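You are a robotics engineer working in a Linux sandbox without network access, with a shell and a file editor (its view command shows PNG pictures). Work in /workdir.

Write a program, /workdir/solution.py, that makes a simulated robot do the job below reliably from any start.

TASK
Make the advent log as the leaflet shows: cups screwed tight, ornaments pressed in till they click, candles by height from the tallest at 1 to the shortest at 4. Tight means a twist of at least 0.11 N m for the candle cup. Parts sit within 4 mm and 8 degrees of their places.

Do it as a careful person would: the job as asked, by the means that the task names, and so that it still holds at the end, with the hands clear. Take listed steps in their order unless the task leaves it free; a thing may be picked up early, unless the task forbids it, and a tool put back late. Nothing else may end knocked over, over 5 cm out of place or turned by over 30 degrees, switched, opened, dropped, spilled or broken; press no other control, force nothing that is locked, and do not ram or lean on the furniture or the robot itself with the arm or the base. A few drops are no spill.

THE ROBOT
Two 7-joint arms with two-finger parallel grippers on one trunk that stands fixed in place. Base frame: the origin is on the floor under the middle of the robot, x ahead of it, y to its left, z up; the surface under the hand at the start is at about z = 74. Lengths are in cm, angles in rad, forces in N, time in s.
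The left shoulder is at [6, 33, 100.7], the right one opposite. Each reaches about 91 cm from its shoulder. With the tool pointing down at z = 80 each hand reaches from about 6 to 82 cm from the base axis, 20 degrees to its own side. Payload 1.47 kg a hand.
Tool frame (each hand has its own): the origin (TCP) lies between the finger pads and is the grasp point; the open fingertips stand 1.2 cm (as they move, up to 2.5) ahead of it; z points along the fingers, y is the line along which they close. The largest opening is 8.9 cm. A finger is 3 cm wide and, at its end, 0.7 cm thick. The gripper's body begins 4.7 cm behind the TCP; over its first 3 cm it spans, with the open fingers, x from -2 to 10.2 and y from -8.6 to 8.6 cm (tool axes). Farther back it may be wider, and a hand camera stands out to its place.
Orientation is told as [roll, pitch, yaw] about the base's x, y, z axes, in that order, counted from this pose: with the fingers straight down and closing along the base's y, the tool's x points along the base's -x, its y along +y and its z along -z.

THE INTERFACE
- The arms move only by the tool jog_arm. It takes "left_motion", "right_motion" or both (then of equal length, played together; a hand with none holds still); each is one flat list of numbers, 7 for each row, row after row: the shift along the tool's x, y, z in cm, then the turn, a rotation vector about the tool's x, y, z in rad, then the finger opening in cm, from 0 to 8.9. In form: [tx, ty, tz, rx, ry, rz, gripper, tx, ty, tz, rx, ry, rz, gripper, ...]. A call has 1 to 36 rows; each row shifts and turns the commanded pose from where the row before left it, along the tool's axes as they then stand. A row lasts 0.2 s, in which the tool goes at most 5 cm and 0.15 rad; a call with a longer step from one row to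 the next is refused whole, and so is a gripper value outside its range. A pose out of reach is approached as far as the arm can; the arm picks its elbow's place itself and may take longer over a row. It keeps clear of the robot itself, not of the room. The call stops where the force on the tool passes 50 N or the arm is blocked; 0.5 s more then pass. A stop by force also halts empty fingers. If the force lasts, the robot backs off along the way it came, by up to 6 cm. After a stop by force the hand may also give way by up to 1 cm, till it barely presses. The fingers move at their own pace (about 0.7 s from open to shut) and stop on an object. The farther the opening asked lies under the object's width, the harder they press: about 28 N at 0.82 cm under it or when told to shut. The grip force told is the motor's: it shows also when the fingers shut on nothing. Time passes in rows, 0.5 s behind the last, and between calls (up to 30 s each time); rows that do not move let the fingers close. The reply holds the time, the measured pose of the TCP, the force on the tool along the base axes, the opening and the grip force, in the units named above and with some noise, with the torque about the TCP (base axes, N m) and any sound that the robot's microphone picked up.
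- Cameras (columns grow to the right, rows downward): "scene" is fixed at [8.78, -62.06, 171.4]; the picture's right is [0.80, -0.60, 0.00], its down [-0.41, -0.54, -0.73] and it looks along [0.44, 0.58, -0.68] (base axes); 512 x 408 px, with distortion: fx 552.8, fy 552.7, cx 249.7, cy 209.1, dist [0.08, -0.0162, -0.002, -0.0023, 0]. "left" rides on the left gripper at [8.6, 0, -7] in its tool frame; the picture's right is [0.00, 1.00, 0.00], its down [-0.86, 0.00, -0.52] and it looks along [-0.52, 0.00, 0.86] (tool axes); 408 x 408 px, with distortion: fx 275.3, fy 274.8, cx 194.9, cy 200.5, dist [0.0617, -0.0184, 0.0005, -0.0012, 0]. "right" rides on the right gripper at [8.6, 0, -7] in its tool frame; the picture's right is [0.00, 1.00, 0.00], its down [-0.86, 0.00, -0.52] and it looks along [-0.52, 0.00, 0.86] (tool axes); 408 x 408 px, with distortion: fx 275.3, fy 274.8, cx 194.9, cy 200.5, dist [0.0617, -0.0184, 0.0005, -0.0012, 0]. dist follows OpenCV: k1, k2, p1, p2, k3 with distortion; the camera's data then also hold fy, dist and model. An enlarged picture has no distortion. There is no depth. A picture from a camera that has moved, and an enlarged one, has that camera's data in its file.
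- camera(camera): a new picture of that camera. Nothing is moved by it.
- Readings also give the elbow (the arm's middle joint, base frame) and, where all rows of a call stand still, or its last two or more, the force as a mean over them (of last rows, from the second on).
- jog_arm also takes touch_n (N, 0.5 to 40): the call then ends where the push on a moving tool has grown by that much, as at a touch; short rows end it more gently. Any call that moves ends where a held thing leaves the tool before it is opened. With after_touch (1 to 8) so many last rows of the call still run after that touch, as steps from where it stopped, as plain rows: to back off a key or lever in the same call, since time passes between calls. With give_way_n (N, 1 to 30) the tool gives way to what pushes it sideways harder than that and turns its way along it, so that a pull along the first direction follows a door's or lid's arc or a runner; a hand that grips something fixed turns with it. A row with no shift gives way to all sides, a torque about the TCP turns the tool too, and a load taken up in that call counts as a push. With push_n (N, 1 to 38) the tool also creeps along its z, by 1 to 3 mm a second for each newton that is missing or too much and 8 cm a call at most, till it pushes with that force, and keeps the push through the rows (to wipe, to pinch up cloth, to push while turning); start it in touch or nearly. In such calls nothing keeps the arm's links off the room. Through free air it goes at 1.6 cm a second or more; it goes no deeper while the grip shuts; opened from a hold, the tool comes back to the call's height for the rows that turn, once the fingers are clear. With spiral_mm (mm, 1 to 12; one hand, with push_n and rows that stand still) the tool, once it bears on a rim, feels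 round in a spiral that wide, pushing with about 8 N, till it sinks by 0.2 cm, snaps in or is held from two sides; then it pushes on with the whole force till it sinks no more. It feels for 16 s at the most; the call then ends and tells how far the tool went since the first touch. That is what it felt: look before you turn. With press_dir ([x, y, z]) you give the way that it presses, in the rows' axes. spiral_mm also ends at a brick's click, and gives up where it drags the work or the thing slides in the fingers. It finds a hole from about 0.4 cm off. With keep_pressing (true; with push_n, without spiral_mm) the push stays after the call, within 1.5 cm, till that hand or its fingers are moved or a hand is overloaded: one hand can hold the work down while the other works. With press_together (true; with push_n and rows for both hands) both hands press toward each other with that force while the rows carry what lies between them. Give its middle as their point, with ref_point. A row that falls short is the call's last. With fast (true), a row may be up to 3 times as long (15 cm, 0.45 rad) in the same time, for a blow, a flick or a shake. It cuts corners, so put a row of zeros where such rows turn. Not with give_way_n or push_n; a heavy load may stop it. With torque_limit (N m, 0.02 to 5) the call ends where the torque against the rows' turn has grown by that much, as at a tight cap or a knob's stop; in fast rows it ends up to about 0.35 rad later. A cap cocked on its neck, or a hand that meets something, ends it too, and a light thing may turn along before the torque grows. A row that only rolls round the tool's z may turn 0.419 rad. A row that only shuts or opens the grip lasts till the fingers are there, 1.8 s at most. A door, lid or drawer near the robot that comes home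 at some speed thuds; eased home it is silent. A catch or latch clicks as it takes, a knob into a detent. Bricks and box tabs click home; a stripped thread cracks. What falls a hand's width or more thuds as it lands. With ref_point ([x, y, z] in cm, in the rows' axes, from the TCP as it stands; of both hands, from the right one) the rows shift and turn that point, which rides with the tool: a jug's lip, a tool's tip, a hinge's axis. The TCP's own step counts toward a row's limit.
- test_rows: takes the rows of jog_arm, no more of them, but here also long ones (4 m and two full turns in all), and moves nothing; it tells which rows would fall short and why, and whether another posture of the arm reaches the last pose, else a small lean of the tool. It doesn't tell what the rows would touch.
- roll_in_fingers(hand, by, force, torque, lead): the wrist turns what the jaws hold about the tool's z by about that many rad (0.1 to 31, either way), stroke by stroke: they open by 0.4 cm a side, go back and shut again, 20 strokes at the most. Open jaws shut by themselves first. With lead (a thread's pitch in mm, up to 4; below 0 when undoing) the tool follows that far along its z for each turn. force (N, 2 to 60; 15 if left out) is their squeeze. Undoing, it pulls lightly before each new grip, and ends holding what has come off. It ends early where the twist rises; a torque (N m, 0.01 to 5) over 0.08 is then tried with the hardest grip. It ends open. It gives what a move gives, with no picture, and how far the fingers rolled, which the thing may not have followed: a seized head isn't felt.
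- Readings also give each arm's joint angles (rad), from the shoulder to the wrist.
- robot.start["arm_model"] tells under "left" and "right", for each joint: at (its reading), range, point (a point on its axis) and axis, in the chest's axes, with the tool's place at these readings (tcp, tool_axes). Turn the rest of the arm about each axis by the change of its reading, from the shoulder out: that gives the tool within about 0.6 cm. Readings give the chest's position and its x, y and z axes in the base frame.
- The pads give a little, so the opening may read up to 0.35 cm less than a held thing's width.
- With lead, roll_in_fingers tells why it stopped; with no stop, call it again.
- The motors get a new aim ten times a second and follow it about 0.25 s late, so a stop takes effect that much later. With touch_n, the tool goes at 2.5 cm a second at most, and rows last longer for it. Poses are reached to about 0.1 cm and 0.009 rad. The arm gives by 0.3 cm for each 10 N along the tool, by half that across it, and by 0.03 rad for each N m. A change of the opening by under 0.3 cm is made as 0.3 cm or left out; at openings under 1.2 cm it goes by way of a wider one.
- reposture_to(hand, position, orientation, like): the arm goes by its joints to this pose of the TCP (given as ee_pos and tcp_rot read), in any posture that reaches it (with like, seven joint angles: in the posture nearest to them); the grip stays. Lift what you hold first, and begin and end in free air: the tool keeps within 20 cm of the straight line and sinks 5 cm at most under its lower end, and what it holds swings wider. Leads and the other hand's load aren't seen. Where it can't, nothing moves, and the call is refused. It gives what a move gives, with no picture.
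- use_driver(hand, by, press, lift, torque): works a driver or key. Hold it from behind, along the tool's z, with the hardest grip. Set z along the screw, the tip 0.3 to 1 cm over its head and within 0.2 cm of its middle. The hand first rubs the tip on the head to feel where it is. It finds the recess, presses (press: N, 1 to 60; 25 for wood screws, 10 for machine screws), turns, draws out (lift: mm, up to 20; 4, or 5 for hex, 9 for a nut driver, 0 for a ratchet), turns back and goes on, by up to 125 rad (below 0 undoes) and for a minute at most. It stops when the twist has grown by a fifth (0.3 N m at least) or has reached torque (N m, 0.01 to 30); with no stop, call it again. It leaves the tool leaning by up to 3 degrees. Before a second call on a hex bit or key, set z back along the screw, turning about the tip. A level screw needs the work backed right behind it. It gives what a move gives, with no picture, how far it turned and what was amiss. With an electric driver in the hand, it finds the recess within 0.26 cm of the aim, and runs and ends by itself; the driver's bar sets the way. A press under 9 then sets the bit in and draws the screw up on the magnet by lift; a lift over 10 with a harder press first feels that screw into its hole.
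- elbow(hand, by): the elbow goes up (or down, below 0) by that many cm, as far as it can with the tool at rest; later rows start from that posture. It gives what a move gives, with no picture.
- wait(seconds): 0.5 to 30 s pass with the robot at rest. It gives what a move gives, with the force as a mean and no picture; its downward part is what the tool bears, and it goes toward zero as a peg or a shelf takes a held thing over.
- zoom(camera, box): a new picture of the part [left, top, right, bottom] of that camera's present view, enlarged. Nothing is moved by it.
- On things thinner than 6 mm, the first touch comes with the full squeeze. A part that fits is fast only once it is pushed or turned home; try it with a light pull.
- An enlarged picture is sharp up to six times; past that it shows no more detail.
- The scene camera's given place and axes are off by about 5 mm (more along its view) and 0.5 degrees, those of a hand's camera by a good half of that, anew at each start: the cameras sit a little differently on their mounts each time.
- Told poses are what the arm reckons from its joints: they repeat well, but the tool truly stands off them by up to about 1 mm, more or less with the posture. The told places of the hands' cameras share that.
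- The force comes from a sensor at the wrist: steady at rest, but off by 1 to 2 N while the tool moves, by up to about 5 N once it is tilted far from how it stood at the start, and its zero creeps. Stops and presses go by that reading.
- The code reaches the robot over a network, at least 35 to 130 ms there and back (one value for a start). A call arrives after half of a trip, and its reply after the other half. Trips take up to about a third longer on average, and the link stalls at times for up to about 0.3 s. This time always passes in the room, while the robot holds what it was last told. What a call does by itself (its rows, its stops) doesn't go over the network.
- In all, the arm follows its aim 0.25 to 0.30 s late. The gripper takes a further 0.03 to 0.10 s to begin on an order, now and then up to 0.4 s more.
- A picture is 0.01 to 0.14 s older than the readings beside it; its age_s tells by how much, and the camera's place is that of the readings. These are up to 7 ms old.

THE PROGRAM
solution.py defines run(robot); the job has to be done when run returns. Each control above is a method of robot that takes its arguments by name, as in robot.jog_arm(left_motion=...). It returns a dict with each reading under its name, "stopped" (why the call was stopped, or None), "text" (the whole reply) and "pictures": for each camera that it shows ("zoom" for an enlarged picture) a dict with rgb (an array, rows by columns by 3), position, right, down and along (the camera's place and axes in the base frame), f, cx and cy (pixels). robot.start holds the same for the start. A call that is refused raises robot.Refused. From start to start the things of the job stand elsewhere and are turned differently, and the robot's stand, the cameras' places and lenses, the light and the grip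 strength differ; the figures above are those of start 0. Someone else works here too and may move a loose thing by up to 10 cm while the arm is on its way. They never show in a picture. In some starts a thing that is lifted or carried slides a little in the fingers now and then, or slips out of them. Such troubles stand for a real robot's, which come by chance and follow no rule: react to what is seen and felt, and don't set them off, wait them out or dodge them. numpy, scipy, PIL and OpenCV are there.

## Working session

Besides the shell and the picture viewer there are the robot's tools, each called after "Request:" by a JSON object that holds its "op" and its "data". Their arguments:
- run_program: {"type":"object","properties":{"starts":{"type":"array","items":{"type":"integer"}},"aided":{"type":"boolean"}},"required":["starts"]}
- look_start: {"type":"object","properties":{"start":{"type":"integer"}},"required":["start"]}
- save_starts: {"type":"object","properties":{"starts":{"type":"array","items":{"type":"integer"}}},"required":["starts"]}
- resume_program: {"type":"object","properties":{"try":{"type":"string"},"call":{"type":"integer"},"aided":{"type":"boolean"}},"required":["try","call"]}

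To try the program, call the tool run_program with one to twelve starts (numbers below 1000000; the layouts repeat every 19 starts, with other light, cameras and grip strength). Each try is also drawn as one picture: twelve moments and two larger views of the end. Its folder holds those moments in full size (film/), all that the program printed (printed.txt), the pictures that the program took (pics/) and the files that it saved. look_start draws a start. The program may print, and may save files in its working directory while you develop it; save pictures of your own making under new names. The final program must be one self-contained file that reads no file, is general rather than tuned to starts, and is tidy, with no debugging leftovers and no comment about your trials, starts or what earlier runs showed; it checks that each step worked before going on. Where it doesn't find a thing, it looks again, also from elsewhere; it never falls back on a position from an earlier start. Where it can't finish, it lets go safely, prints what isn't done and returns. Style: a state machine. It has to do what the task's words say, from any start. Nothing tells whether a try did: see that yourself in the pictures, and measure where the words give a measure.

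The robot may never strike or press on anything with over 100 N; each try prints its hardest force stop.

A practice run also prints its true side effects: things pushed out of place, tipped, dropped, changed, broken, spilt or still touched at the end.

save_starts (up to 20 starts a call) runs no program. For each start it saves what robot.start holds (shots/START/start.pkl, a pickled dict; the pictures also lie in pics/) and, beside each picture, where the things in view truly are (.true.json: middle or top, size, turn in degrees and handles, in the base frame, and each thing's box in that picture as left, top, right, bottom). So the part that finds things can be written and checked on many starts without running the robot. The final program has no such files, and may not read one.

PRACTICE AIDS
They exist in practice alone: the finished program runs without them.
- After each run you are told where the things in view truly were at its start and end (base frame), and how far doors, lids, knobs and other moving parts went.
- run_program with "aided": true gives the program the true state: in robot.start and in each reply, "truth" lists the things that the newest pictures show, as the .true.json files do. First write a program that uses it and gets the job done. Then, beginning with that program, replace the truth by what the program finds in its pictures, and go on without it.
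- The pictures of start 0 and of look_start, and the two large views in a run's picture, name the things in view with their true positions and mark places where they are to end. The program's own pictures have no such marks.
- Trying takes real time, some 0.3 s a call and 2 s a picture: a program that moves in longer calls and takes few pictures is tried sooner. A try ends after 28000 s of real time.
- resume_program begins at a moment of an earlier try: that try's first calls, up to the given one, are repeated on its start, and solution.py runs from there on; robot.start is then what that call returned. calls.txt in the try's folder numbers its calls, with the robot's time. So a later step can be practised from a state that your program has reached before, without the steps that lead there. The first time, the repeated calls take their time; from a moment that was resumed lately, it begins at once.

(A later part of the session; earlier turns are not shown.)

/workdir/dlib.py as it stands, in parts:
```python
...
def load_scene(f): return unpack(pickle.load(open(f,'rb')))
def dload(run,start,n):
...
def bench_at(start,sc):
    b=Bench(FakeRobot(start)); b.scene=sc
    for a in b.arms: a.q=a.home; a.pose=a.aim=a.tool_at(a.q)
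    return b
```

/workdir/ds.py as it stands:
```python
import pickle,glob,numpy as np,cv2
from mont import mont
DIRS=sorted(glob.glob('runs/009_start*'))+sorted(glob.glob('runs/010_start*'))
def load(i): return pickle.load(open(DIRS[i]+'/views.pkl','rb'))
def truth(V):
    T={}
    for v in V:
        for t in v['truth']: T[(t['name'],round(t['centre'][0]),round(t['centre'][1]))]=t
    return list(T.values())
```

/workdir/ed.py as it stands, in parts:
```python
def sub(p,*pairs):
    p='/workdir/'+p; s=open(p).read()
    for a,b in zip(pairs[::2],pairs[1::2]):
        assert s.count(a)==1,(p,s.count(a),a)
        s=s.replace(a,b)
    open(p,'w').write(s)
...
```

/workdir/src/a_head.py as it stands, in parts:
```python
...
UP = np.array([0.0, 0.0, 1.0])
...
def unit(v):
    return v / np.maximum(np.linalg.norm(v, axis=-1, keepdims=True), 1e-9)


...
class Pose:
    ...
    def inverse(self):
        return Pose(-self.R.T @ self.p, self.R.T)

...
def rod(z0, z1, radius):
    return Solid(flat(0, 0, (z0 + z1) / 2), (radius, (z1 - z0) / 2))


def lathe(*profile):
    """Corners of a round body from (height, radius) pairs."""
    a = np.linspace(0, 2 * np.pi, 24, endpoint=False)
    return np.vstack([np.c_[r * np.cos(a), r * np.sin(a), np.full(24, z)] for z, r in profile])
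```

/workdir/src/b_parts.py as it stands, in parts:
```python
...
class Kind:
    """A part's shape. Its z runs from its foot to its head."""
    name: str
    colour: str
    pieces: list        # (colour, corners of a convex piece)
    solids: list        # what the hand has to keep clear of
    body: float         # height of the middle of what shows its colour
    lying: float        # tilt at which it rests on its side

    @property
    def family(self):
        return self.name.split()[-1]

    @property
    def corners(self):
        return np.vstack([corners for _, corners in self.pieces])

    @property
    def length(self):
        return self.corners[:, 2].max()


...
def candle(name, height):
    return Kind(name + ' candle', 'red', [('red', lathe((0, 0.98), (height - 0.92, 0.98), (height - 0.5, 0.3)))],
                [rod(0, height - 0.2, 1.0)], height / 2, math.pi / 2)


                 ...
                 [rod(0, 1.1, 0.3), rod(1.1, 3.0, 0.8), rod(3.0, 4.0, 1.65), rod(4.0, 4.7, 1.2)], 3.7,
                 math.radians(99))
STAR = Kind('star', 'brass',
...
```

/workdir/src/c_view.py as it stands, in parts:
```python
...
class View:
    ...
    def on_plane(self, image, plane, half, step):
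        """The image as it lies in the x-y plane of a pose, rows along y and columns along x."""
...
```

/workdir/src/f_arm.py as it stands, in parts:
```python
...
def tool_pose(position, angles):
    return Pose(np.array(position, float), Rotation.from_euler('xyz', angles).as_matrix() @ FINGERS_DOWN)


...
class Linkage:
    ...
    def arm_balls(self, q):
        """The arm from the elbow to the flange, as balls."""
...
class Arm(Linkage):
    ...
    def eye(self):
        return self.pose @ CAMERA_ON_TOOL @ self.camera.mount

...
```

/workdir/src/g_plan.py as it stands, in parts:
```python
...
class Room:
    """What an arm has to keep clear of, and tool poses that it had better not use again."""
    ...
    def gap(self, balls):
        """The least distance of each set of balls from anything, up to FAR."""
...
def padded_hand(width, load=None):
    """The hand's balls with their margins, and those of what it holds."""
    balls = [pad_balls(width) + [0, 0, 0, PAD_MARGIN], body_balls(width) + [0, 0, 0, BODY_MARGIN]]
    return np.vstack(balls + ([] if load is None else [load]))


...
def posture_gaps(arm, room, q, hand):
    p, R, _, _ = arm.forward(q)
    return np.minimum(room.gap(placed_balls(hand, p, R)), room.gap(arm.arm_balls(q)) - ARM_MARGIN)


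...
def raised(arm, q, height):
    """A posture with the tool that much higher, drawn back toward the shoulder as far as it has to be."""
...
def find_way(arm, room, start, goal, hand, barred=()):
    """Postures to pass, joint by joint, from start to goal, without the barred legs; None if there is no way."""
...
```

View /workdir/v/m.png

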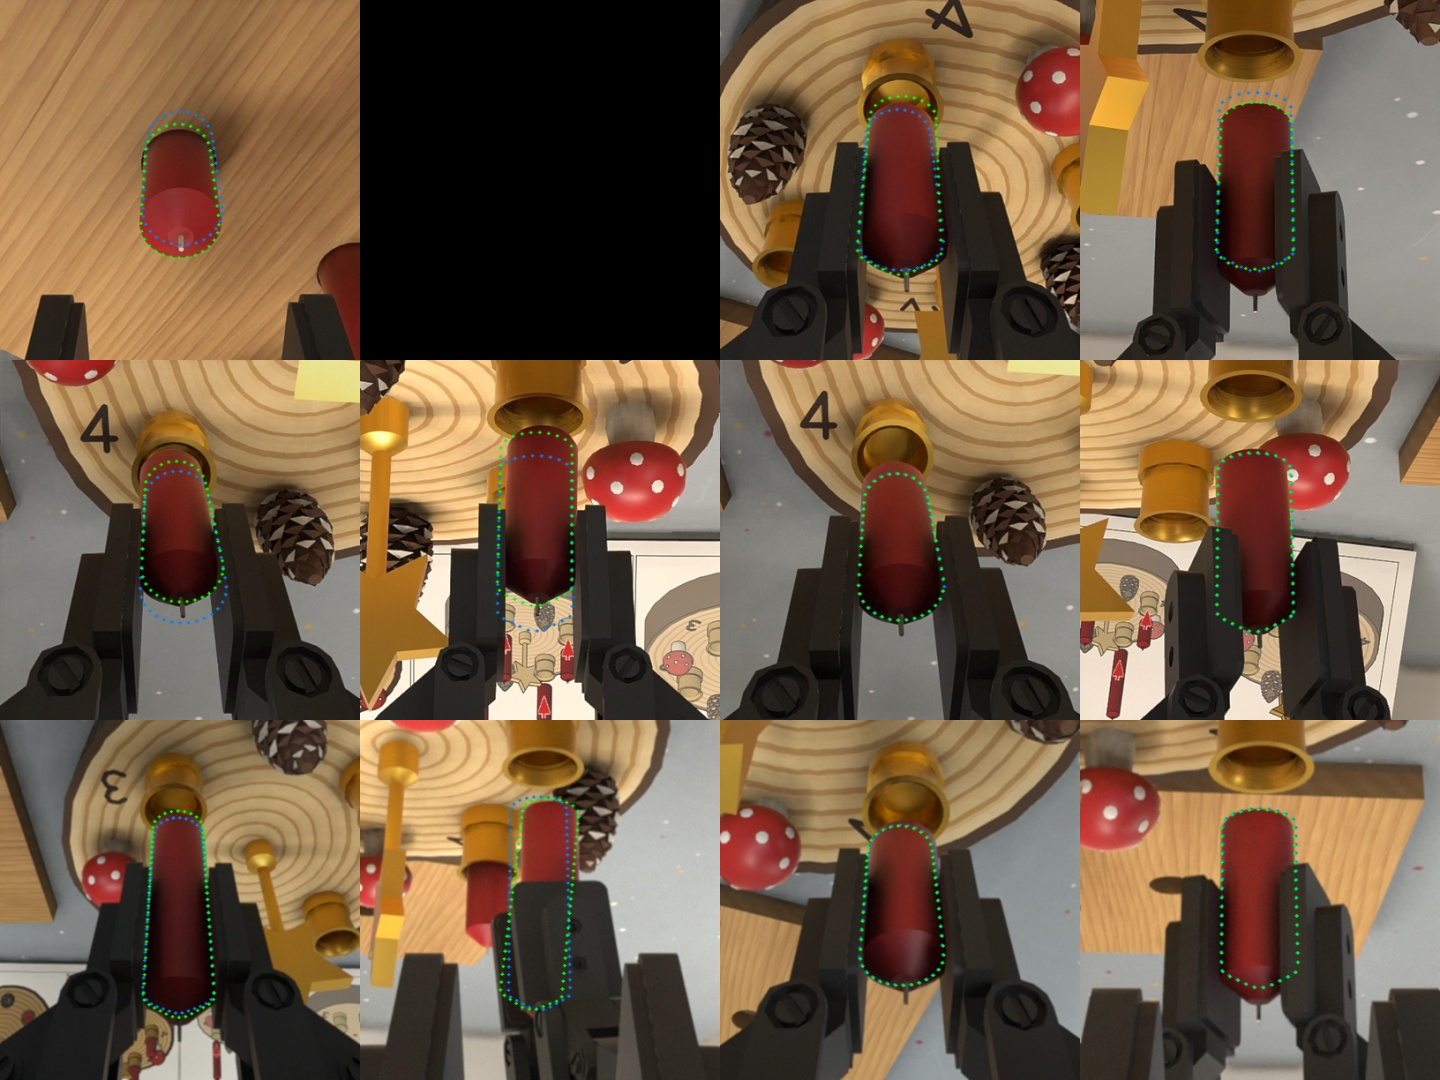

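```bash
cd /workdir && cat dev.py; python3 - <<'EOF'
import json,glob
f=glob.glob('shots/0/pics/*scene*.true.json')[0]
for t in json.load(open(f)) if isinstance(json.load(open(f)),list) else json.load(open(f))['things']: print(t)
EOF
grep -h "inhand.*candle" runs/017_start0/dbg.txt runs/017_start4/dbg.txt | cut -c1-190
```

```text
import sys,glob,pickle,time
exec(''.join(open(f).read() for f in sorted(glob.glob(__import__('os').environ.get('SRC','/workdir/src')+'/*.py'))))
from ds import load,truth,mont
DEBUG=0
np.set_printoptions(precision=3,suppress=True,linewidth=170)
def dataset(i):
    V=load(i); cams={h:Camera() for h in HANDS}
    for h in HANDS: cams[h].balance([v['rgb'] for v in V if v['hand']==h and v['tag']==('wide',0)])
    out=[]
    for v in V:
        balls=np.zeros((0,4))
        if 'hand_balls' in globals():
            b=hand_balls(v['w']); T=tool_pose(v['pos'],v['rot']); balls=np.c_[T(b[:,:3]),b[:,3]]
        w=View(v,cams[v['hand']],balls); w.tag=v['tag']; w.hand=v['hand']; w.raw=v; out.append(w)
    return out,cams,truth(V)
def setup(i):
    W,cams,T=dataset(i); sc=Scene()
    log=find_log([w for w in W if w.tag[0]=='log'])[0]
    sc.log,n=fit_log([w for w in W if w.tag[0] in('log','tile')],log,0.3)
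    sc.boards,sc.leaflet=find_furniture([w for w in W if w.tag[0]=='wide'],sc.log)
    return W,cams,T,sc
def tname(k): return {'cup':'candle cup','cone':'frosted cone','toadstool':'wooden toadstool','star':'star pick'}.get(k.name,k.name)
def compare(p,T):
    c=p.pose(UP*p.kind.length/2)
    t=min((t for t in T if t['name']==tname(p.kind)),key=lambda t:np.linalg.norm(c-t['centre']))
    return c-t['centre'],np.degrees(p.tilt)-t['tilt'],t
def draw(view,parts,scale=1):
    im=cv2.resize(view.rgb[...,::-1],None,fx=scale,fy=scale)
    for p in parts:
        if view.shows(p.middle,3):
            for col,P,n in outline(view,visible_pieces(p.kind,p.pose,None)):
                for u in (view.project(P)+.5)*scale-.5: cv2.circle(im,(int(round(u[0]*16)),int(round(u[1]*16))),14,(0,255,0),-1,cv2.LINE_AA,4)
    return im
def scene_of(i):
    l,b,f,P=pickle.load(open('/workdir/v/scenes.pkl','rb'))[i]; K={k.name:k for k in KIT}
    return Scene(Pose(*l),[Pose(*x) for x in b],Pose(*f),[Part(K[n],Pose(p,R)) for n,p,R in P])
class FakeRobot:
    Refused=KeyError
    def __init__(s,i): s.start=pickle.load(open('/workdir/shots/%d/start.pkl'%i,'rb'))
{'name': 'log slice', 'centre': [66.1, 6.5, 76.6], 'size': [21.6, 21.6, 5.3], 'yaw': -88.0, 'tilt': 0, 'foot_top_z': [74.0, 79.3], 'box': [223, 207, 315, 286]}
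{'name': 'tallest candle', 'centre': [71.6, 31.5, 80.6], 'size': [2.0, 2.0, 12.5], 'yaw': 86.0, 'tilt': 0, 'foot_top_z': [74.4, 86.9], 'box': [223, 148, 231, 185]}
{'name': 'tall candle', 'centre': [71.2, 25.6, 79.4], 'size': [2.0, 2.0, 10.0], 'yaw': 86.0, 'tilt': 0, 'foot_top_z': [74.4, 84.4], 'box': [235, 169, 243, 198]}
{'name': 'short candle', 'centre': [76.9, 33.9, 77.7], 'size': [2.0, 2.0, 7.5], 'yaw': -1.0, 'tilt': 0, 'foot_top_z': [74.0, 81.5], 'box': [234, 153, 242, 171]}
{'name': 'shortest candle', 'centre': [65.1, 32.0, 76.9], 'size': [2.0, 2.0, 5.0], 'yaw': 86.0, 'tilt': 0, 'foot_top_z': [74.4, 79.4], 'box': [202, 180, 210, 194]}
{'name': 'candle cup', 'centre': [57.9, 41.0, 77.0], 'size': [3.0, 3.0, 2.8], 'yaw': 76.0, 'tilt': 0, 'foot_top_z': [75.6, 78.4], 'box': [159, 173, 170, 188]}
{'name': 'candle cup', 'centre': [58.6, 24.2, 77.0], 'size': [3.0, 3.0, 2.8], 'yaw': -83.0, 'tilt': 0, 'foot_top_z': [75.6, 78.4], 'box': [196, 207, 207, 223]}
{'name': 'candle cup', 'centre': [72.7, -10.5, 77.0], 'size': [3.0, 3.0, 2.8], 'yaw': 92.0, 'tilt': 0, 'foot_top_z': [75.6, 78.4], 'box': [333, 266, 347, 284]}
{'name': 'candle cup', 'centre': [76.2, -24.9, 77.0], 'size': [3.0, 3.0, 2.8], 'yaw': -107.0, 'tilt': 0, 'foot_top_z': [75.6, 78.4], 'box': [393, 299, 409, 315]}
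{'name': 'frosted cone', 'centre': [59.7, -11.0, 77.2], 'size': [2.9, 2.9, 5.5], 'yaw': -88.0, 'tilt': 0, 'foot_top_z': [74.5, 80.0], 'box': [291, 294, 304, 311]}
{'name': 'frosted cone', 'centre': [66.6, -22.7, 77.2], 'size': [2.9, 2.9, 5.5], 'yaw': -88.0, 'tilt': 0, 'foot_top_z': [74.5, 80.0], 'box': [353, 315, 368, 333]}
{'name': 'wooden toadstool', 'centre': [66.2, -10.7, 76.8], 'size': [3.3, 3.3, 4.7], 'yaw': -88.0, 'tilt': 0, 'foot_top_z': [74.5, 79.2], 'box': [312, 279, 327, 296]}
{'name': 'wooden toadstool', 'centre': [60.2, -23.0, 76.8], 'size': [3.3, 3.3, 4.7], 'yaw': -88.0, 'tilt': 0, 'foot_top_z': [74.5, 79.2], 'box': [330, 332, 347, 350]}
{'name': 'star pick', 'centre': [72.9, -16.5, 79.9], 'size': [4.9, 1.6, 10.9], 'yaw': -88.0, 'tilt': 0, 'foot_top_z': [74.5, 85.4], 'box': [355, 263, 374, 298]}
{'name': 'two-hook tree half', 'centre': [70.3, -69.9, 85.0], 'size': [14.6, 0.5, 21.2], 'yaw': -90.0, 'tilt': 0, 'foot_top_z': [74.4, 95.6]}
  inhand d53 shortest candle foot moved [0.05 0.04 0.02] axis [-0.72 -0.51] yaw -0.1 c [61.06 11.45 85.26] err [-0.04  0.25 -0.24] tilt 0.9 true 0 [12.75 14.44]
  inhand d56 short candle foot moved [-0.44 -0.01  0.04] axis [5.95 0.03] yaw -0.0 c [61.09  1.98 86.44] err [ 0.29 -0.02 -0.26] tilt 6.0 true 0 [14.41 17.79]
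  inhand d57 short candle foot moved [-0.05  0.03  0.02] axis [ 0.81 -0.07] yaw 0.0 c [61.04  1.8  86.94] err [ 0.24  0.   -0.16] tilt 0.8 true 5 [14.12 18.69]
  inhand d58 short candle foot moved [ 0.01 -0.01  0.02] axis [-0.68  1.03] yaw -0.0 c [61.02  1.9  87.08] err [ 0.22 -0.   -0.12] tilt 1.2 true 6 [15.67 17.51]
  inhand d59 short candle foot moved [-0.  -0.1 -0. ] axis [0.09 1.57] yaw -0.0 c [60.96  1.87 87.12] err [ 0.16 -0.03 -0.08] tilt 1.6 true 5 [14.94 17.87]
  inhand d62 short candle foot moved [ 0.04 -0.   -0.  ] axis [-0.52  0.27] yaw 0.0 c [61.25  1.88 86.31] err [-0.05 -0.42 -0.19] tilt 0.6 true 0 [20.46 21.36]
  inhand d65 short candle foot moved [0.03 0.03 0.  ] axis [-0.35 -0.58] yaw -0.2 c [61.17  1.85 86.49] err [-0.23 -0.25 -0.21] tilt 0.7 true 0 [20.15 21.67]
  inhand d69 short candle foot moved [ 0.08 -0.09 -0.01] axis [-1.07  1.07] yaw 0.0 c [61.17  1.8  86.38] err [-0.03  0.4  -0.32] tilt 1.5 true 1 [16.21 17.54]
  inhand d72 short candle foot moved [ 0.16 -0.04  0.  ] axis [-2.18  0.55] yaw 0.0 c [60.97  1.66 86.36] err [-0.13  0.36 -0.34] tilt 2.3 true 1 [15.08 16.94]
  inhand d76 short candle foot moved [ 0.05 -0.03  0.  ] axis [-0.8   0.39] yaw 0.1 c [61.05  1.72 86.46] err [-0.25 -0.28 -0.24] tilt 0.9 true 0 [20.42 20.99]
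  inhand d77 short candle foot moved [ 0.16 -0.05  0.  ] axis [-1.67  1.18] yaw 0.1 c [60.88  1.71 87.43] err [-0.22 -0.19 -0.27] tilt 2.0 true 1 [20.15 21.58]
  inhand d85 short candle foot moved [ 0.13 -0.    0.  ] axis [-1.74 -0.05] yaw 0.2 c [61.52  1.91 86.47] err [-0.08  0.41 -0.23] tilt 1.7 true 0 [17.49 18.72]
  inhand d88 short candle foot moved [ 0.14 -0.06  0.  ] axis [-1.84  0.77] yaw -0.1 c [61.38  1.75 86.37] err [-0.02  0.25 -0.23] tilt 2.0 true 1 [18.55 19.54]
  inhand d91 short candle foot moved [-0.01  0.02  0.  ] axis [ 0.07 -0.24] yaw -0.1 c [61.37  1.87 86.43] err [-0.13 -0.03 -0.27] tilt 0.3 true 0 [11.55 12.38]
  inhand d94 tall candle foot moved [0.25 0.09 0.02] axis [-2.53 -1.08] yaw -0.1 c [70.48  1.83 87.69] err [-0.02  0.03 -0.31] tilt 2.7 true 0 [13.24 19.77]
  inhand d97 tallest candle foot moved [0.13 0.33 0.02] axis [-1.1  -2.89] yaw 0.6 c [70.5  11.22 88.97] err [-0.   -0.08 -0.23] tilt 3.1 true 0 [18.06 23.87]
```

```bash
cd /workdir && cat > t25.py <<'EOF'
from dlib import *
sets=[(17,0,53),(17,0,62),(17,0,65),(17,0,76),(17,0,85),(17,0,91),(17,11,48),(17,0,94)]
H={'shortest':5,'short':7.5,'tall':10,'tallest':12.5}
ims=[]
for r,s,n in sets:
    k,poses,V,sc,T=dload(r,s,n); h=H[k.name.split()[0]]
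    pose=Pose(poses[0].p,np.eye(3)) if n!=53 else Pose(poses[1].p,np.eye(3))
    v=V[1]; eye=v.pose.p; d=unit((eye-pose.p)*[1,1,0]); side=np.cross(UP,d)
    pl=Pose(pose.p+UP*(h-0.5),np.c_[side,-UP,np.cross(side,-UP)])
    im=v.on_plane(v.rgb,pl,(1.6,1.8),0.01)[...,::-1].copy()
    im=np.clip(im.astype(float)**0.7*6,0,255).astype(np.uint8)
    for z in np.arange(-1.5,1.1,0.5):
        y=int(180-(z+0.5)*100); cv2.line(im,(0,y),(30,y),(0,255,0),1); cv2.putText(im,'%.1f'%z,(32,y+4),0,0.4,(0,255,0))
    cv2.putText(im,'%d el%.0f'%(n,np.degrees(np.arcsin(unit(eye-pl.p)[2]))),(200,15),0,0.5,(0,255,255))
    ims.append(im)
cv2.imwrite('v/m.png',np.vstack([np.hstack(ims[:4]),np.hstack(ims[4:])]))
EOF
python3 t25.py
```

```text
(no output)
```

View /workdir/v/m.png

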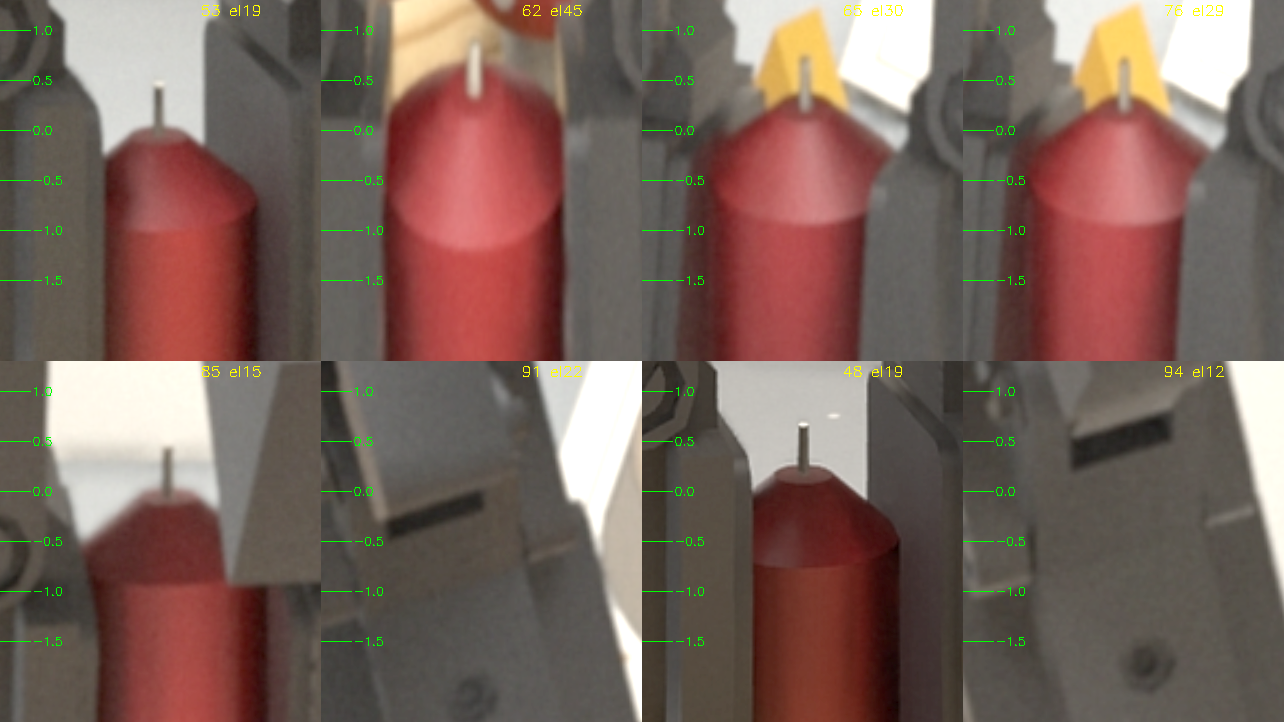

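```bash
cd /workdir && for s in 0 4 11; do echo "== $s"; grep -h -A1 "^  log n" runs/017_start$s/dbg.txt | grep -v "^--" | paste - - | awk '{print}' | sed -E 's/\s+/ /g' | cut -c1-75 | tail -26; done
```

```text
== 0
 log n 7 moved [0.01 0.01 0. ] 0.00 inhand d30 toadstool foot moved [-0.04 
 log n 7 moved [-0.02 -0.01 0. ] -0.00 inhand d31 toadstool foot moved [-0.
 log n 32 moved [0.06 0.06 0. ] 0.03 log [65.8 6.54 78.5 ] 0.6 boards 2 lea
 log n 6 moved [-0.03 0.01 0. ] -0.03 inhand d35 toadstool foot moved [-0.0
 log n 31 moved [ 0.03 -0.03 0. ] -0.06 log [65.8 6.53 78.5 ] 0.5 boards 2 
 log n 5 moved [-0.02 0. 0. ] 0.03 inhand d39 toadstool foot moved [ 0.02 -
 log n 4 moved [-0.03 -0. 0. ] -0.04 inhand d45 toadstool foot moved [-0.05
 log n 4 moved [0.02 0.01 0. ] -0.08 inhand d49 star foot moved [ 0.03 -0.0
 log n 2 moved [0.04 0.05 0. ] -0.09 inhand d53 shortest candle foot moved 
 log n 4 moved [-0.02 -0.04 0. ] -0.03 inhand d56 short candle foot moved [
 log n 5 moved [-0.02 -0. 0. ] -0.10 inhand d57 short candle foot moved [-0
 log n 5 moved [-0.01 0.01 0. ] -0.18 inhand d58 short candle foot moved [ 
 log n 5 moved [-0.01 -0.01 0. ] -0.00 inhand d59 short candle foot moved [
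 log n 14 moved [0.01 0.02 0. ] 0.27 confirm d60 shortest candle moved [ 0.
 log n 2 moved [ 0.01 -0.03 0. ] -0.17 inhand d62 short candle foot moved [
 log n 3 moved [ 0.09 -0.03 0. ] -0.26 inhand d65 short candle foot moved [
 log n 3 moved [-0.1 -0.04 0. ] 0.08 inhand d69 short candle foot moved [ 0
 log n 3 moved [-0. 0.02 0. ] 0.11 inhand d72 short candle foot moved [ 0.1
 log n 3 moved [ 0.93 -0.48 0. ] -6.84 inhand d76 short candle foot moved [
 log n 2 moved [-0.01 -0.02 0. ] 0.10 inhand d77 short candle foot moved [ 
 log n 2 moved [-0.2 0.02 0. ] 1.09 inhand d85 short candle foot moved [ 0.
 log n 2 moved [0.02 0.03 0. ] -0.11 inhand d88 short candle foot moved [ 0
 log n 4 moved [-0.68 0.42 0. ] 5.55 inhand d91 short candle foot moved [-0
 log n 5 moved [-0.06 0.08 0. ] 0.59 inhand d94 tall candle foot moved [0.2
 log n 3 moved [-0.02 0.01 0. ] -0.05 inhand d97 tallest candle foot moved 
 log n 8 moved [0.03 0.02 0. ] -0.21 confirm d99 cup moved [-0.07 0.02 0. ]
== 4
 log n 62 moved [0.01 0.05 0. ] -0.55 log [62.31 3.15 78.5 ] 77.4 boards 2 
 log n 16 moved [-0.03 0.02 0. ] -0.02 inhand d3 cup foot moved [-0. 0.03 -
 log n 10 moved [-0.05 -0.01 0. ] 0.20 inhand d7 cup foot moved [0.06 0.03 
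 log n 15 moved [-0.04 -0.06 0. ] -0.14 inhand d11 cup foot moved [ 0.1 0.0
 log n 9 moved [0.03 0.05 0. ] -0.64 inhand d17 cup foot moved [-0.06 -0.03
 log n 15 moved [-0.04 -0.02 0. ] 0.06 inhand d22 cone foot moved [ 0.04 -0
 log n 9 moved [ 0.01 -0.08 0. ] -0.02 inhand d26 cone foot moved [-0.04 -0
 log n 7 moved [-0.05 0.01 0. ] 0.06 inhand d31 toadstool foot moved [-0.01
 log n 5 moved [0.01 0.11 0. ] -0.24 inhand d37 toadstool foot moved [-0.05
 log n 5 moved [-0.02 -0.04 0. ] -0.07 inhand d38 toadstool foot moved [ 0.
 log n 5 moved [-0.01 0.01 0. ] -0.02 inhand d39 toadstool foot moved [ 0.0
 log n 27 moved [-0.03 -0.07 0. ] 0.07 log [62.09 3.05 78.5 ] 76.7 boards 2
 log n 6 moved [ 0.08 -0.01 0. ] -0.02 inhand d43 toadstool foot moved [ 0.
 log n 7 moved [-0.04 -0.02 0. ] 0.28 inhand d46 toadstool foot moved [ 0.1
 log n 24 moved [-0.02 0.02 0. ] -0.23 log [62.1 3.05 78.5 ] 76.7 boards 2 
 log n 7 moved [0.04 0.02 0. ] -0.05 inhand d49 toadstool foot moved [-0.35
 log n 6 moved [-0.01 0.04 0. ] -0.12 inhand d53 toadstool foot moved [ 0.0
 log n 7 moved [ 0.01 -0.02 0. ] 0.09 inhand d100 toadstool foot moved [ 0.
 log n 30 moved [-0.03 -0.04 0. ] 0.10 log [62.11 3.04 78.5 ] 76.7 boards 2
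 log n 24 moved [-0.01 -0.01 0. ] 0.02 log [62.1 3.04 78.5 ] 76.8 boards 2 
 log n 5 moved [0.07 0.05 0. ] -0.25 inhand d105 toadstool foot moved [ 0.0
 log n 26 moved [-0.07 -0.05 0. ] 0.23 confirm d108 toadstool moved [-0.33 
 log n 6 moved [ 0.04 -0.03 0. ] -0.08 inhand d111 star foot moved [-0.09 -
 log n 1 moved [0.01 0.02 0. ] -0.39 !! align Trouble('the log is not where
== 11
 log n 67 moved [0.01 0.05 0. ] 2.73 log [59.41 5.15 78.5 ] -0.3 boards 2 l
 log n 8 moved [-0.04 0.02 0. ] -0.01 inhand d3 cup foot moved [ 0.05 0.01 
 log n 57 moved [0.01 0.02 0. ] -0.18 log [59.37 5.18 78.5 ] -0.5 boards 2 
 log n 14 moved [ 0.06 -0.05 0. ] -0.05 inhand d9 cup foot moved [-0.07 0.0
 log n 10 moved [-0.07 0.01 0. ] -0.30 inhand d13 cup foot moved [-0.07 0.0
 log n 10 moved [0.05 0.07 0. ] 0.25 inhand d19 cup foot moved [ 0.05 -0. -
 log n 8 moved [-0.07 -0.04 0. ] 0.01 inhand d23 cone foot moved [-0.05 0.0
 log n 8 moved [-0.01 -0.05 0. ] 0.11 inhand d27 cone foot moved [-0.04 -0.
 log n 8 moved [-0.09 -0.2 0. ] -1.45 inhand d28 cone foot moved [0.14 0.01
 log n 8 moved [-0. 0.06 0. ] -0.26 inhand d32 toadstool foot moved [-0.02 
 log n 7 moved [-0.05 -0.03 0. ] -0.36 inhand d36 toadstool foot moved [0.0
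 log n 25 moved [ 0.04 -0.03 0. ] 0.17 log [59.23 4.9 78.5 ] -2.3 boards 2 
 log n 4 moved [0. 0.06 0. ] 0.17 inhand d45 star foot moved [-0.03 0.05 0.
 log n 3 moved [-0. -0.03 0. ] -0.20 inhand d48 shortest candle foot moved 
 log n 17 moved [-0. -0.01 0. ] 0.09 log [59.22 4.91 78.5 ] -2.3 boards 2 l
 log n 4 moved [0.01 0.07 0. ] -0.11 inhand d51 shortest candle foot moved 
 log n 4 moved [ 0.03 -0.01 0. ] -0.01 inhand d52 shortest candle foot move
 log n 4 moved [ 0. -0.01 0. ] 0.29 inhand d53 shortest candle foot moved [
 log n 4 moved [-0.01 -0.01 0. ] -0.28 inhand d54 shortest candle foot move
 log n 18 moved [0.02 0.03 0. ] 0.65 log [59.22 4.93 78.5 ] -2.4 boards 2 l
 log n 18 moved [ 0. -0.02 0. ] 0.10 log [59.23 4.91 78.5 ] -2.3 boards 2 l
```

```bash
cd /workdir && sed -n 438,476p runs/017_start18/dbg.txt | cut -c1-230; echo; sed -n 372,388p runs/017_start10/dbg.txt | cut -c1-230; echo;  sed -n 109,121p runs/017_start11/dbg.txt | cut -c1-250; echo; sed -n 602,618p runs/017_start11/dbg.txt | cut -c1-280
```

```text
  PLAN cone [ 40. -20.  75.] 106 left -> SLOT [49.2  0.2 77.9] lean 83 w 2.88 hold [1.98 0.   2.74] cost 8.4 = 3.6 1.5 3.2
APPROACH t=616 cpu=33
      #406 621 rep r  [35.37, -22.58, 105.39] [ -0. -24.  45.] F [-1.7, -1.4, 0.7] Tz -0.04 w 4.35 ('q', array([ 0.19, -0.9 ,  0.  ,  2.62,  0.26,  1.08,  2.47]))  
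      #407 622 jog l  [35.44, 22.55, 105.42] [ -0. -24. -45.] F [-0.4, -0.3, -0.6] Tz 0.03 w 4.35   
      #408 624 rep l  [42.27, -17.65, 83.8] [  -0.  -23. -134.] F [0.1, -0.4, 0.0] Tz -0.02 w 4.35 ('q', array([0.83, 0.64, 0.  , 1.56, 0.48, 0.97, 1.36]))  
  confirm d28 cone moved [-0.   -0.03 -0.03] c [ 40.03 -19.98  75.41] err [0.03 0.02 0.01] tilt 105.1 true 105 [7.65 8.73]
GRASP t=624 cpu=33
      #410 628 jog l {'touch_n': 6} [40.36, -19.62, 77.23] [  -0.  -23. -134.] F [0.0, -0.3, -0.1] Tz -0.01 w 4.35   
      #411 629 jog l  [40.37, -19.6, 77.25] [  -0.  -23. -134.] F [-0.1, -0.3, -0.1] Tz 0.0 w 2.82   
      #412 631 jog l {'touch_n': 12} [40.38, -19.57, 79.69] [  -0.  -23. -134.] F [0.0, -0.3, -0.3] Tz -0.01 w 2.82   
CARRY t=631 cpu=33
      #413 632 rep l  [40.43, -19.47, 85.72] [  -0.  -23. -134.] F [-0.4, -0.3, -0.5] Tz 0.01 w 2.82 ('q', array([0.86, 0.62, 0.01, 1.54, 0.46, 0.99, 1.42]))  
      #414 635 rep l  [55.91, 12.21, 98.01] [  -1.   83. -119.] F [0.8, 0.6, -1.0] Tz 0.06 w 2.82 ('q', array([ 0.87,  0.59, -0.01,  1.68, -1.23,  1.77,  2.32]))  
      #415 636 rep l  [56.05, 12.54, 89.05] [   1.   83. -116.] F [0.9, 0.8, -1.2] Tz 0.07 w 2.82 ('q', array([ 0.86,  0.76, -0.01,  1.65, -1.21,  1.71,  2.46]))  
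      #416 637 rep l  [47.87, -1.25, 86.06] [  -1.   83. -135.] F [0.5, 0.4, -1.1] Tz 0.01 w 2.82 ('q', array([ 1.15,  0.83, -0.01,  1.62, -1.2 ,  1.7 ,  2.5 ]))  
      #417 638 rep l  [47.87, -1.28, 83.05] [  -0.   83. -134.] F [0.3, 0.3, -0.7] Tz 0.0 w 2.82 ('q', array([ 1.15,  0.9 , -0.01,  1.59, -1.2 ,  1.69,  2.53]))  
ALIGN t=638 cpu=33
      #418 641 rep r  [58.38, 0.12, 99.43] [   0.   -7. -180.] F [-0.2, -0.7, 0.2] Tz 0.0 w 4.32 ('q', array([0.51, 0.66, 0.06, 1.02, 0.03, 1.56, 0.55]))  
  log n 12 moved [0.02 0.04 0.  ] -0.02
  inhand d29 cone foot moved [ 0.01  0.07 -0.01] axis [-1.32 -0.93] yaw 0.1 c [49.18  0.12 83.05] err [0.08 0.02 0.05] tilt 1.6 true 0 [ 9.7  12.53]
      #423 644 rep r  [35.41, -22.6, 105.31] [  0. -24.  45.] F [-1.0, -1.3, 0.7] Tz -0.02 w 4.35 ('q', array([ 0.19, -0.89, -0.  ,  2.62,  0.26,  1.08,  2.46]))  
LOWER t=644 cpu=34
      #424 646 jog l  [47.97, -1.22, 81.9] [  -1.   81. -135.] F [0.3, 0.4, -0.8] Tz 0.0 w 2.82   
      #425 648 jog l {'touch_n': 4} [47.96, -1.18, 80.7] [  -1.   81. -135.] F [0.4, 0.4, -0.9] Tz -0.03 w 2.82   
RELEASE t=648 cpu=34
      #426 649 jog l  [47.96, -1.18, 80.71] [  -1.   81. -135.] F [0.2, 0.4, -0.8] Tz -0.02 w 4.35   
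      #427 651 jog l  [43.05, -6.15, 81.69] [  -1.   81. -135.] F [0.3, 0.4, -0.9] Tz 0.0 w 4.35   
  confirm d30 cone moved [ 0.04  0.04 -0.  ] c [49.31  0.25 80.23] err [ 0.11  0.05 -0.07] tilt 0.0 true 0 [6.74 7.28]
CHOOSE t=651 cpu=34
PRESS t=651 cpu=34
      #429 652 jog l  [43.08, -6.14, 81.7] [  -1.   82. -135.] F [0.3, 0.5, -0.9] Tz -0.01 w 0.0   
  !! press Trouble('no free way for the left arm')
RECOVER t=652 cpu=35
SURVEY t=652 cpu=35
  !! survey Trouble('no free way for the left arm')
RECOVER t=652 cpu=36
SURVEY t=652 cpu=36
  !! survey Trouble('no free way for the left arm')
RECOVER t=652 cpu=37

  PLAN cone [ 59. -10.  75.] 107 right -> SLOT [63.4 12.4 77.9] lean 83 w 2.88 hold [1.98 0.   2.74] cost 10.8 = 3.6 0.8 6.2
APPROACH t=592 cpu=29
      #366 594 jog r  [61.51, -8.6, 85.19] [   0.   -7. -150.] F [0.3, 0.3, -1.0] Tz 0.0 w 4.37   
      #367 596 rep r  [62.09, -9.33, 83.7] [   0.  -23. -169.] F [0.0, 0.5, -0.7] Tz 0.04 w 4.37 ('q', array([0.37, 1.09, 0.01, 0.71, 0.06, 1.75, 0.18]))  
  confirm d24 cone moved [ 0. -0. -0.] c [ 58.73 -10.04  75.4 ] err [ 0.13  0.16 -0.1 ] tilt 106.5 true 106 [7.35 8.56]
GRASP t=596 cpu=29
      #369 600 jog r {'touch_n': 6} [59.25, -9.94, 77.34] [   0.  -23. -169.] F [0.1, 0.2, -1.0] Tz 0.02 w 4.37   
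      #370 601 jog r  [59.27, -9.94, 77.35] [   0.  -23. -169.] F [0.1, 0.4, -0.9] Tz 0.01 w 2.88   
      #371 602 jog r {'touch_n': 12} [59.29, -9.91, 79.69] [   0.  -23. -169.] F [0.1, 0.4, -1.5] Tz 0.01 w 2.88   
CARRY t=602 cpu=29
      #372 604 rep r  [59.25, -9.87, 82.62] [   0.  -23. -169.] F [0.1, 0.0, -1.4] Tz 0.0 w 2.88 ('q', array([0.37, 0.9 , 0.02, 1.08, 0.06, 1.57, 0.17]))  
  REFUSED reposture_to right [ 0.37  0.75  0.    0.97 -1.5   1.47  2.21] it found no way there; nothing moved
      #373 606 rep r  [65.09, -19.18, 97.51] [  -2.  -10. -178.] F [0.1, 0.0, -0.7] Tz -0.01 w 2.88 ('q', array([0.19, 0.65, 0.02, 1.07, 0.05, 1.57, 0.18]))  
  REFUSED reposture_to right [ 0.37  0.75  0.    0.97 -1.5   1.47  2.21] it found no way there; nothing moved
  !! carry Trouble('no free way for the right arm')
RECOVER t=606 cpu=31
      #374 608 jog r {'touch_n': 12} [65.15, -19.22, 99.94] [  -2.   -9. -178.] F [0.0, 0.3, -1.2] Tz 0.01 w 2.88   

  PLAN cup [55. 26. 77.] 0 left -> SLOT [54.7  9.9 78.8] lean 0 w 2.9 hold [0.  0.  3.3] cost 0.5 = 0.5 0.0 0.0
APPROACH t=162 cpu=14
      #119 170 rep r  [35.38, -22.61, 105.42] [ -0. -24.  45.] F [-0.3, 0.2, -0.3] Tz -0.02 w 4.03 ('q', array([ 0.19, -0.9 ,  0.  ,  2.62,  0.26,  1.08,  2.46]))  
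      #120 172 jog l  [35.46, 22.5, 105.39] [ -0. -23. -45.] F [-0.3, 0.0, 0.0] Tz 0.0 w 4.44   
      #121 174 rep l  [54.74, 25.93, 85.95] [   0.    0. -104.] F [-0.1, 0.1, -0.2] Tz 0.0 w 4.44 ('q', array([ 0.17,  0.21, -0.02,  2.11,  0.  ,  0.82,  1.47]))  
  confirm d6 cup moved [-0.03 -0.04  0.  ] c [54.71 25.84 77.  ] err [-0.09  0.04  0.  ] tilt 0.0 true 0 [9.08 9.1 ]
GRASP t=174 cpu=15
      #123 178 jog l {'touch_n': 6} [54.67, 25.9, 78.86] [  -0.    0. -104.] F [0.0, -0.1, 0.0] Tz 0.0 w 4.44   
      #124 180 jog l  [54.68, 25.9, 78.88] [  -0.    0. -104.] F [-0.7, -0.1, 0.4] Tz 0.0 w 2.9   
      #125 182 jog l {'touch_n': 12} [54.9, 25.86, 81.58] [   0.    0. -104.] F [-0.3, -0.2, -0.5] Tz 0.0 w 0.0  stopped in row 5 (left): the held thing left the tool 
  !! grasp Trouble('the cup has slipped out')
RECOVER t=182 cpu=15
SURVEY t=182 cpu=15

  PLAN star [ 38. -23.  75.] 92 right -> SLOT [59.2  4.9 77.9] lean 83 w 4.87 hold [2.29 0.   8.7 ] cost 12.0 = 6.5 1.8 3.5
APPROACH t=837 cpu=43
      #558 838 jog r  [41.61, -16.72, 81.97] [   0.  -34. -120.] F [0.3, -1.0, -0.6] Tz -0.05 w 6.37   
      #559 841 rep r  [38.65, -24.59, 83.73] [ 4. -9. 90.] F [0.2, -0.2, 0.0] Tz 0.01 w 6.37 ('q', array([ 0.17, -0.19, -0.01,  2.65,  0.26,  0.73,  1.54]))  
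  confirm d42 star moved [-0.02  0.01 -0.03] c [ 38.02 -20.05  74.74] err [0.02 0.05 0.04] tilt 92.2 true 93 [12.18 12.87]
GRASP t=841 cpu=43
      #561 845 jog r {'touch_n': 6} [38.18, -23.37, 76.8] [ 4. -9. 90.] F [0.5, -0.4, 0.0] Tz 0.02 w 6.37   
      #562 846 jog r  [38.22, -23.41, 76.88] [ 4. -9. 90.] F [0.2, -0.4, 0.2] Tz 0.01 w 4.97   
      #563 848 jog r {'touch_n': 12} [38.25, -23.37, 79.25] [ 4. -9. 90.] F [0.2, -0.1, -0.1] Tz 0.01 w 4.93   
CARRY t=848 cpu=43
      #564 851 rep r  [50.84, -13.62, 88.25] [  2.  50. 147.] F [-0.5, 3.0, -0.8] Tz -0.14 w 0.0 ('q', array([ 0.66,  0.14,  0.04,  2.3 , -1.22,  0.92,  2.2 ])) stopped (right): the held thing left the tool 
  !! carry Trouble('the right arm was stopped on its way')
RECOVER t=851 cpu=43
SURVEY t=851 cpu=43
      #565 853 rep r  [35.39, -22.53, 105.37] [ -0. -24.  45.] F [0.0, -0.5, -0.2] Tz 0.03 w 0.0 ('q', array([ 0.19, -0.9 ,  0.  ,  2.62,  0.26,  1.08,  2.47]))  
      #566 855 rep l  [52.99, 30.79, 103.63] [  0.   3. -30.] F [-0.2, -0.5, 0.2] Tz -0.02 w 4.03 ('q', array([ 0.06,  0.01, -0.01,  1.82, -0.02,  1.36,  2.68]))  
      #567 856 jog l  [53.03, 30.75, 103.68] [  0.   3. -30.] F [-0.3, -0.1, 0.4] Tz -0.02 w 8.86   
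```

```bash
cd /workdir && ls runs/017_start18/scene_*; cat > t26.py <<'EOF'
from dlib import *
sc=load_scene(sorted(glob.glob('runs/017_start18/scene_*'))[-1]); b=bench_at(18,sc)
a=b.arms[0]; T=tool_pose([43.08,-6.14,81.7],np.radians([-1,82,-135]))
q,ok=a.inverse(T.p[None],T.R[None],np.array([1.15,0.9,-0.01,1.59,-1.2,1.69,2.53])); q=q[0]; print(q,ok,a.limits.T)
room=b.room(a); hand=padded_hand(0)
print('gap',posture_gaps(a,room,q[None],hand), room.gap(a.arm_balls(q[None])), Room(room.solids).gap(a.arm_balls(q[None])), Room([]).gap(a.arm_balls(q[None])))
for h in (3,6,10,15,22):
    r=raised(a,q,h); print(h,r, None if r is None else (posture_gaps(a,room,r[None],hand),posture_gaps(a,Room(room.solids),r[None],hand)))
t=time.time(); print(find_way(a,room,q,a.home,hand),time.time()-t)
print(find_way(a,Room(room.solids),q,a.home,hand))
EOF
python3 t26.py
```

```text
runs/017_start18/scene_0042.pkl
runs/017_start18/scene_0056.pkl
runs/017_start18/scene_0087.pkl
runs/017_start18/scene_0171.pkl
runs/017_start18/scene_0201.pkl
runs/017_start18/scene_0276.pkl
runs/017_start18/scene_0311.pkl
runs/017_start18/scene_0404.pkl
runs/017_start18/scene_0437.pkl
runs/017_start18/scene_0467.pkl
runs/017_start18/scene_0547.pkl
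runs/017_start18/scene_0579.pkl
runs/017_start18/scene_0593.pkl
runs/017_start18/scene_0616.pkl
runs/017_start18/scene_0651.pkl
[ 1.26   1.002 -0.01   1.426 -1.099  1.764  2.505] [ True] [[-3.054 -2.025 -3.054 -0.052 -3.054 -1.658 -3.054]
 [ 3.054  2.059  3.054  3.159  3.054  3.107  3.054]]
gap [2.08] [4.] [4.] [4.]
3 [ 1.262  0.933 -0.01   1.461 -1.105  1.78   2.475] (array([2.697], dtype=float32), array([3.], dtype=float32))
6 [ 1.264  0.868 -0.01   1.488 -1.111  1.799  2.44 ] (array([2.022], dtype=float32), array([3.], dtype=float32))
10 [ 1.267  0.788 -0.01   1.51  -1.122  1.826  2.388] (array([0.312], dtype=float32), array([3.], dtype=float32))
15 [ 1.271  0.7   -0.01   1.518 -1.14   1.863  2.314] (array([-1.937], dtype=float32), array([3.], dtype=float32))
22 [ 1.278  0.6   -0.01   1.492 -1.175  1.919  2.195] (array([-5.905], dtype=float32), array([3.], dtype=float32))
None 1.4352993965148926
[[ 0.192 -0.893  0.     2.617  0.258  1.082  2.465]]
```

```bash
cd /workdir && cat ed.py
cp -r src /tmp/src_017; cat > e3.py <<'EOF'
from ed import *
# --- parts
sub('b_parts.py', "    lying: float        # tilt at which it rests on its side\n",
    "    lying: float        # tilt at which it rests on its side\n    loose: float = 1.0  # how deep its peg goes into the log before it has to be pressed\n")
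sub('b_parts.py', "lathe((0, 0.98), (height - 0.92, 0.98), (height - 0.5, 0.3)))],\n                [rod(0, height - 0.2, 1.0)]",
    "lathe((0, 0.98), (height - 0.7, 0.98), (height, 0.28)))],\n                [rod(0, height - 0.2, 1.0)]")
sub('b_parts.py', "                 math.radians(99))", "                 math.radians(99), 0.55)")
EOF
python3 e3.py; grep -n "kind.length" src/*.py | cut -c1-170; grep -h "confirm.*\(toadstool\|cone\|star\)" runs/017_start0/dbg.txt | tail -5 | cut -c1-150
```

```text
def sub(p,*pairs):
    p='/workdir/'+p; s=open(p).read()
    for a,b in zip(pairs[::2],pairs[1::2]):
        assert s.count(a)==1,(p,s.count(a),a)
        s=s.replace(a,b)
    open(p,'w').write(s)
def cut(p,start,end,new):
    p='/workdir/'+p; s=open(p).read(); assert s.count(start)==1,(p,s.count(start),start); i=s.index(start); j=s.index(end,i) if end else len(s)
    open(p,'w').write(s[:i]+new+s[j:])
src/e_find.py:198:    points = grid(span(2.5, VOXEL), span(2.5, VOXEL), np.arange(VOXEL / 2, kind.length, VOXEL))
src/g_plan.py:176:        return [Grip(max(kind.length - 2.6, 3.0), 1.97, (0.5, 1.0, 1.6))]
src/g_plan.py:350:        x, y, _ = spots[merit.argmax()] - R[:, 2] * self.kind.length / 2
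src/h_bench.py:80:            if other is not part and view.shows(other.middle, other.kind.length):
src/h_bench.py:126:            close.append(self.close_up(eye, part.pose(UP * part.kind.length / 2), part.kind.length + 5))
src/h_bench.py:152:            views.append(self.read(self.close_up(arm, part.middle, part.kind.length + 7), part))
src/i_job.py:75:        parts.sort(key=lambda part: (part.tilt < 0.1, part.kind.length))
src/i_job.py:211:        top = self.scene.seat(self.slot).p + UP * part.kind.length
src/i_job.py:235:        part.pose = part.pose.shifted(UP * (top[2] - part.kind.length - part.pose.p[2]))
src/i_job.py:302:        pose = self.bench.confirm(part, [self.bench.close_up(self.arm, part.middle, part.kind.length + 5)])
  confirm d103 cone NONE [10.   20.11]
  confirm d104 cone NONE [12.06 24.13]
  confirm d105 toadstool moved [-0.06  0.4   0.  ] c [65.72 14.37 79.75] err [ 0.02 -0.03 -0.05] tilt 0.0 true 0 [22.18 27.98]
  confirm d106 toadstool moved [0.03 0.09 0.  ] c [65.82 -1.18 79.75] err [ 0.02  0.02 -0.05] tilt 0.0 true 0 [18.23 25.04]
  confirm d107 star moved [-0.04 -0.09  0.  ] c [65.72  6.56 82.85] err [ 0.02 -0.04 -0.05] tilt 0.0 true 0 [23.56 27.58]Traceback (most recent call last):
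  File "/workdir/e3.py", line 3, in <module>
    sub('b_parts.py', "    lying: float        # tilt at which it rests on its side\n",
    ~~~^^^^^^^^^^^^^^^^^^^^^^^^^^^^^^^^^^^^^^^^^^^^^^^^^^^^^^^^^^^^^^^^^^^^^^^^^^^^^^^^
        "    lying: float        # tilt at which it rests on its side\n    loose: float = 1.0  # how deep its peg goes into the log before it has to be pressed\n")
        ^^^^^^^^^^^^^^^^^^^^^^^^^^^^^^^^^^^^^^^^^^^^^^^^^^^^^^^^^^^^^^^^^^^^^^^^^^^^^^^^^^^^^^^^^^^^^^^^^^^^^^^^^^^^^^^^^^^^^^^^^^^^^^^^^^^^^^^^^^^^^^^^^^^^^^^^^^^
  File "/workdir/ed.py", line 2, in sub
    p='/workdir/'+p; s=open(p).read()
                       ~~~~^^^
FileNotFoundError: [Errno 2] No such file or directory: '/workdir/b_parts.py'
```

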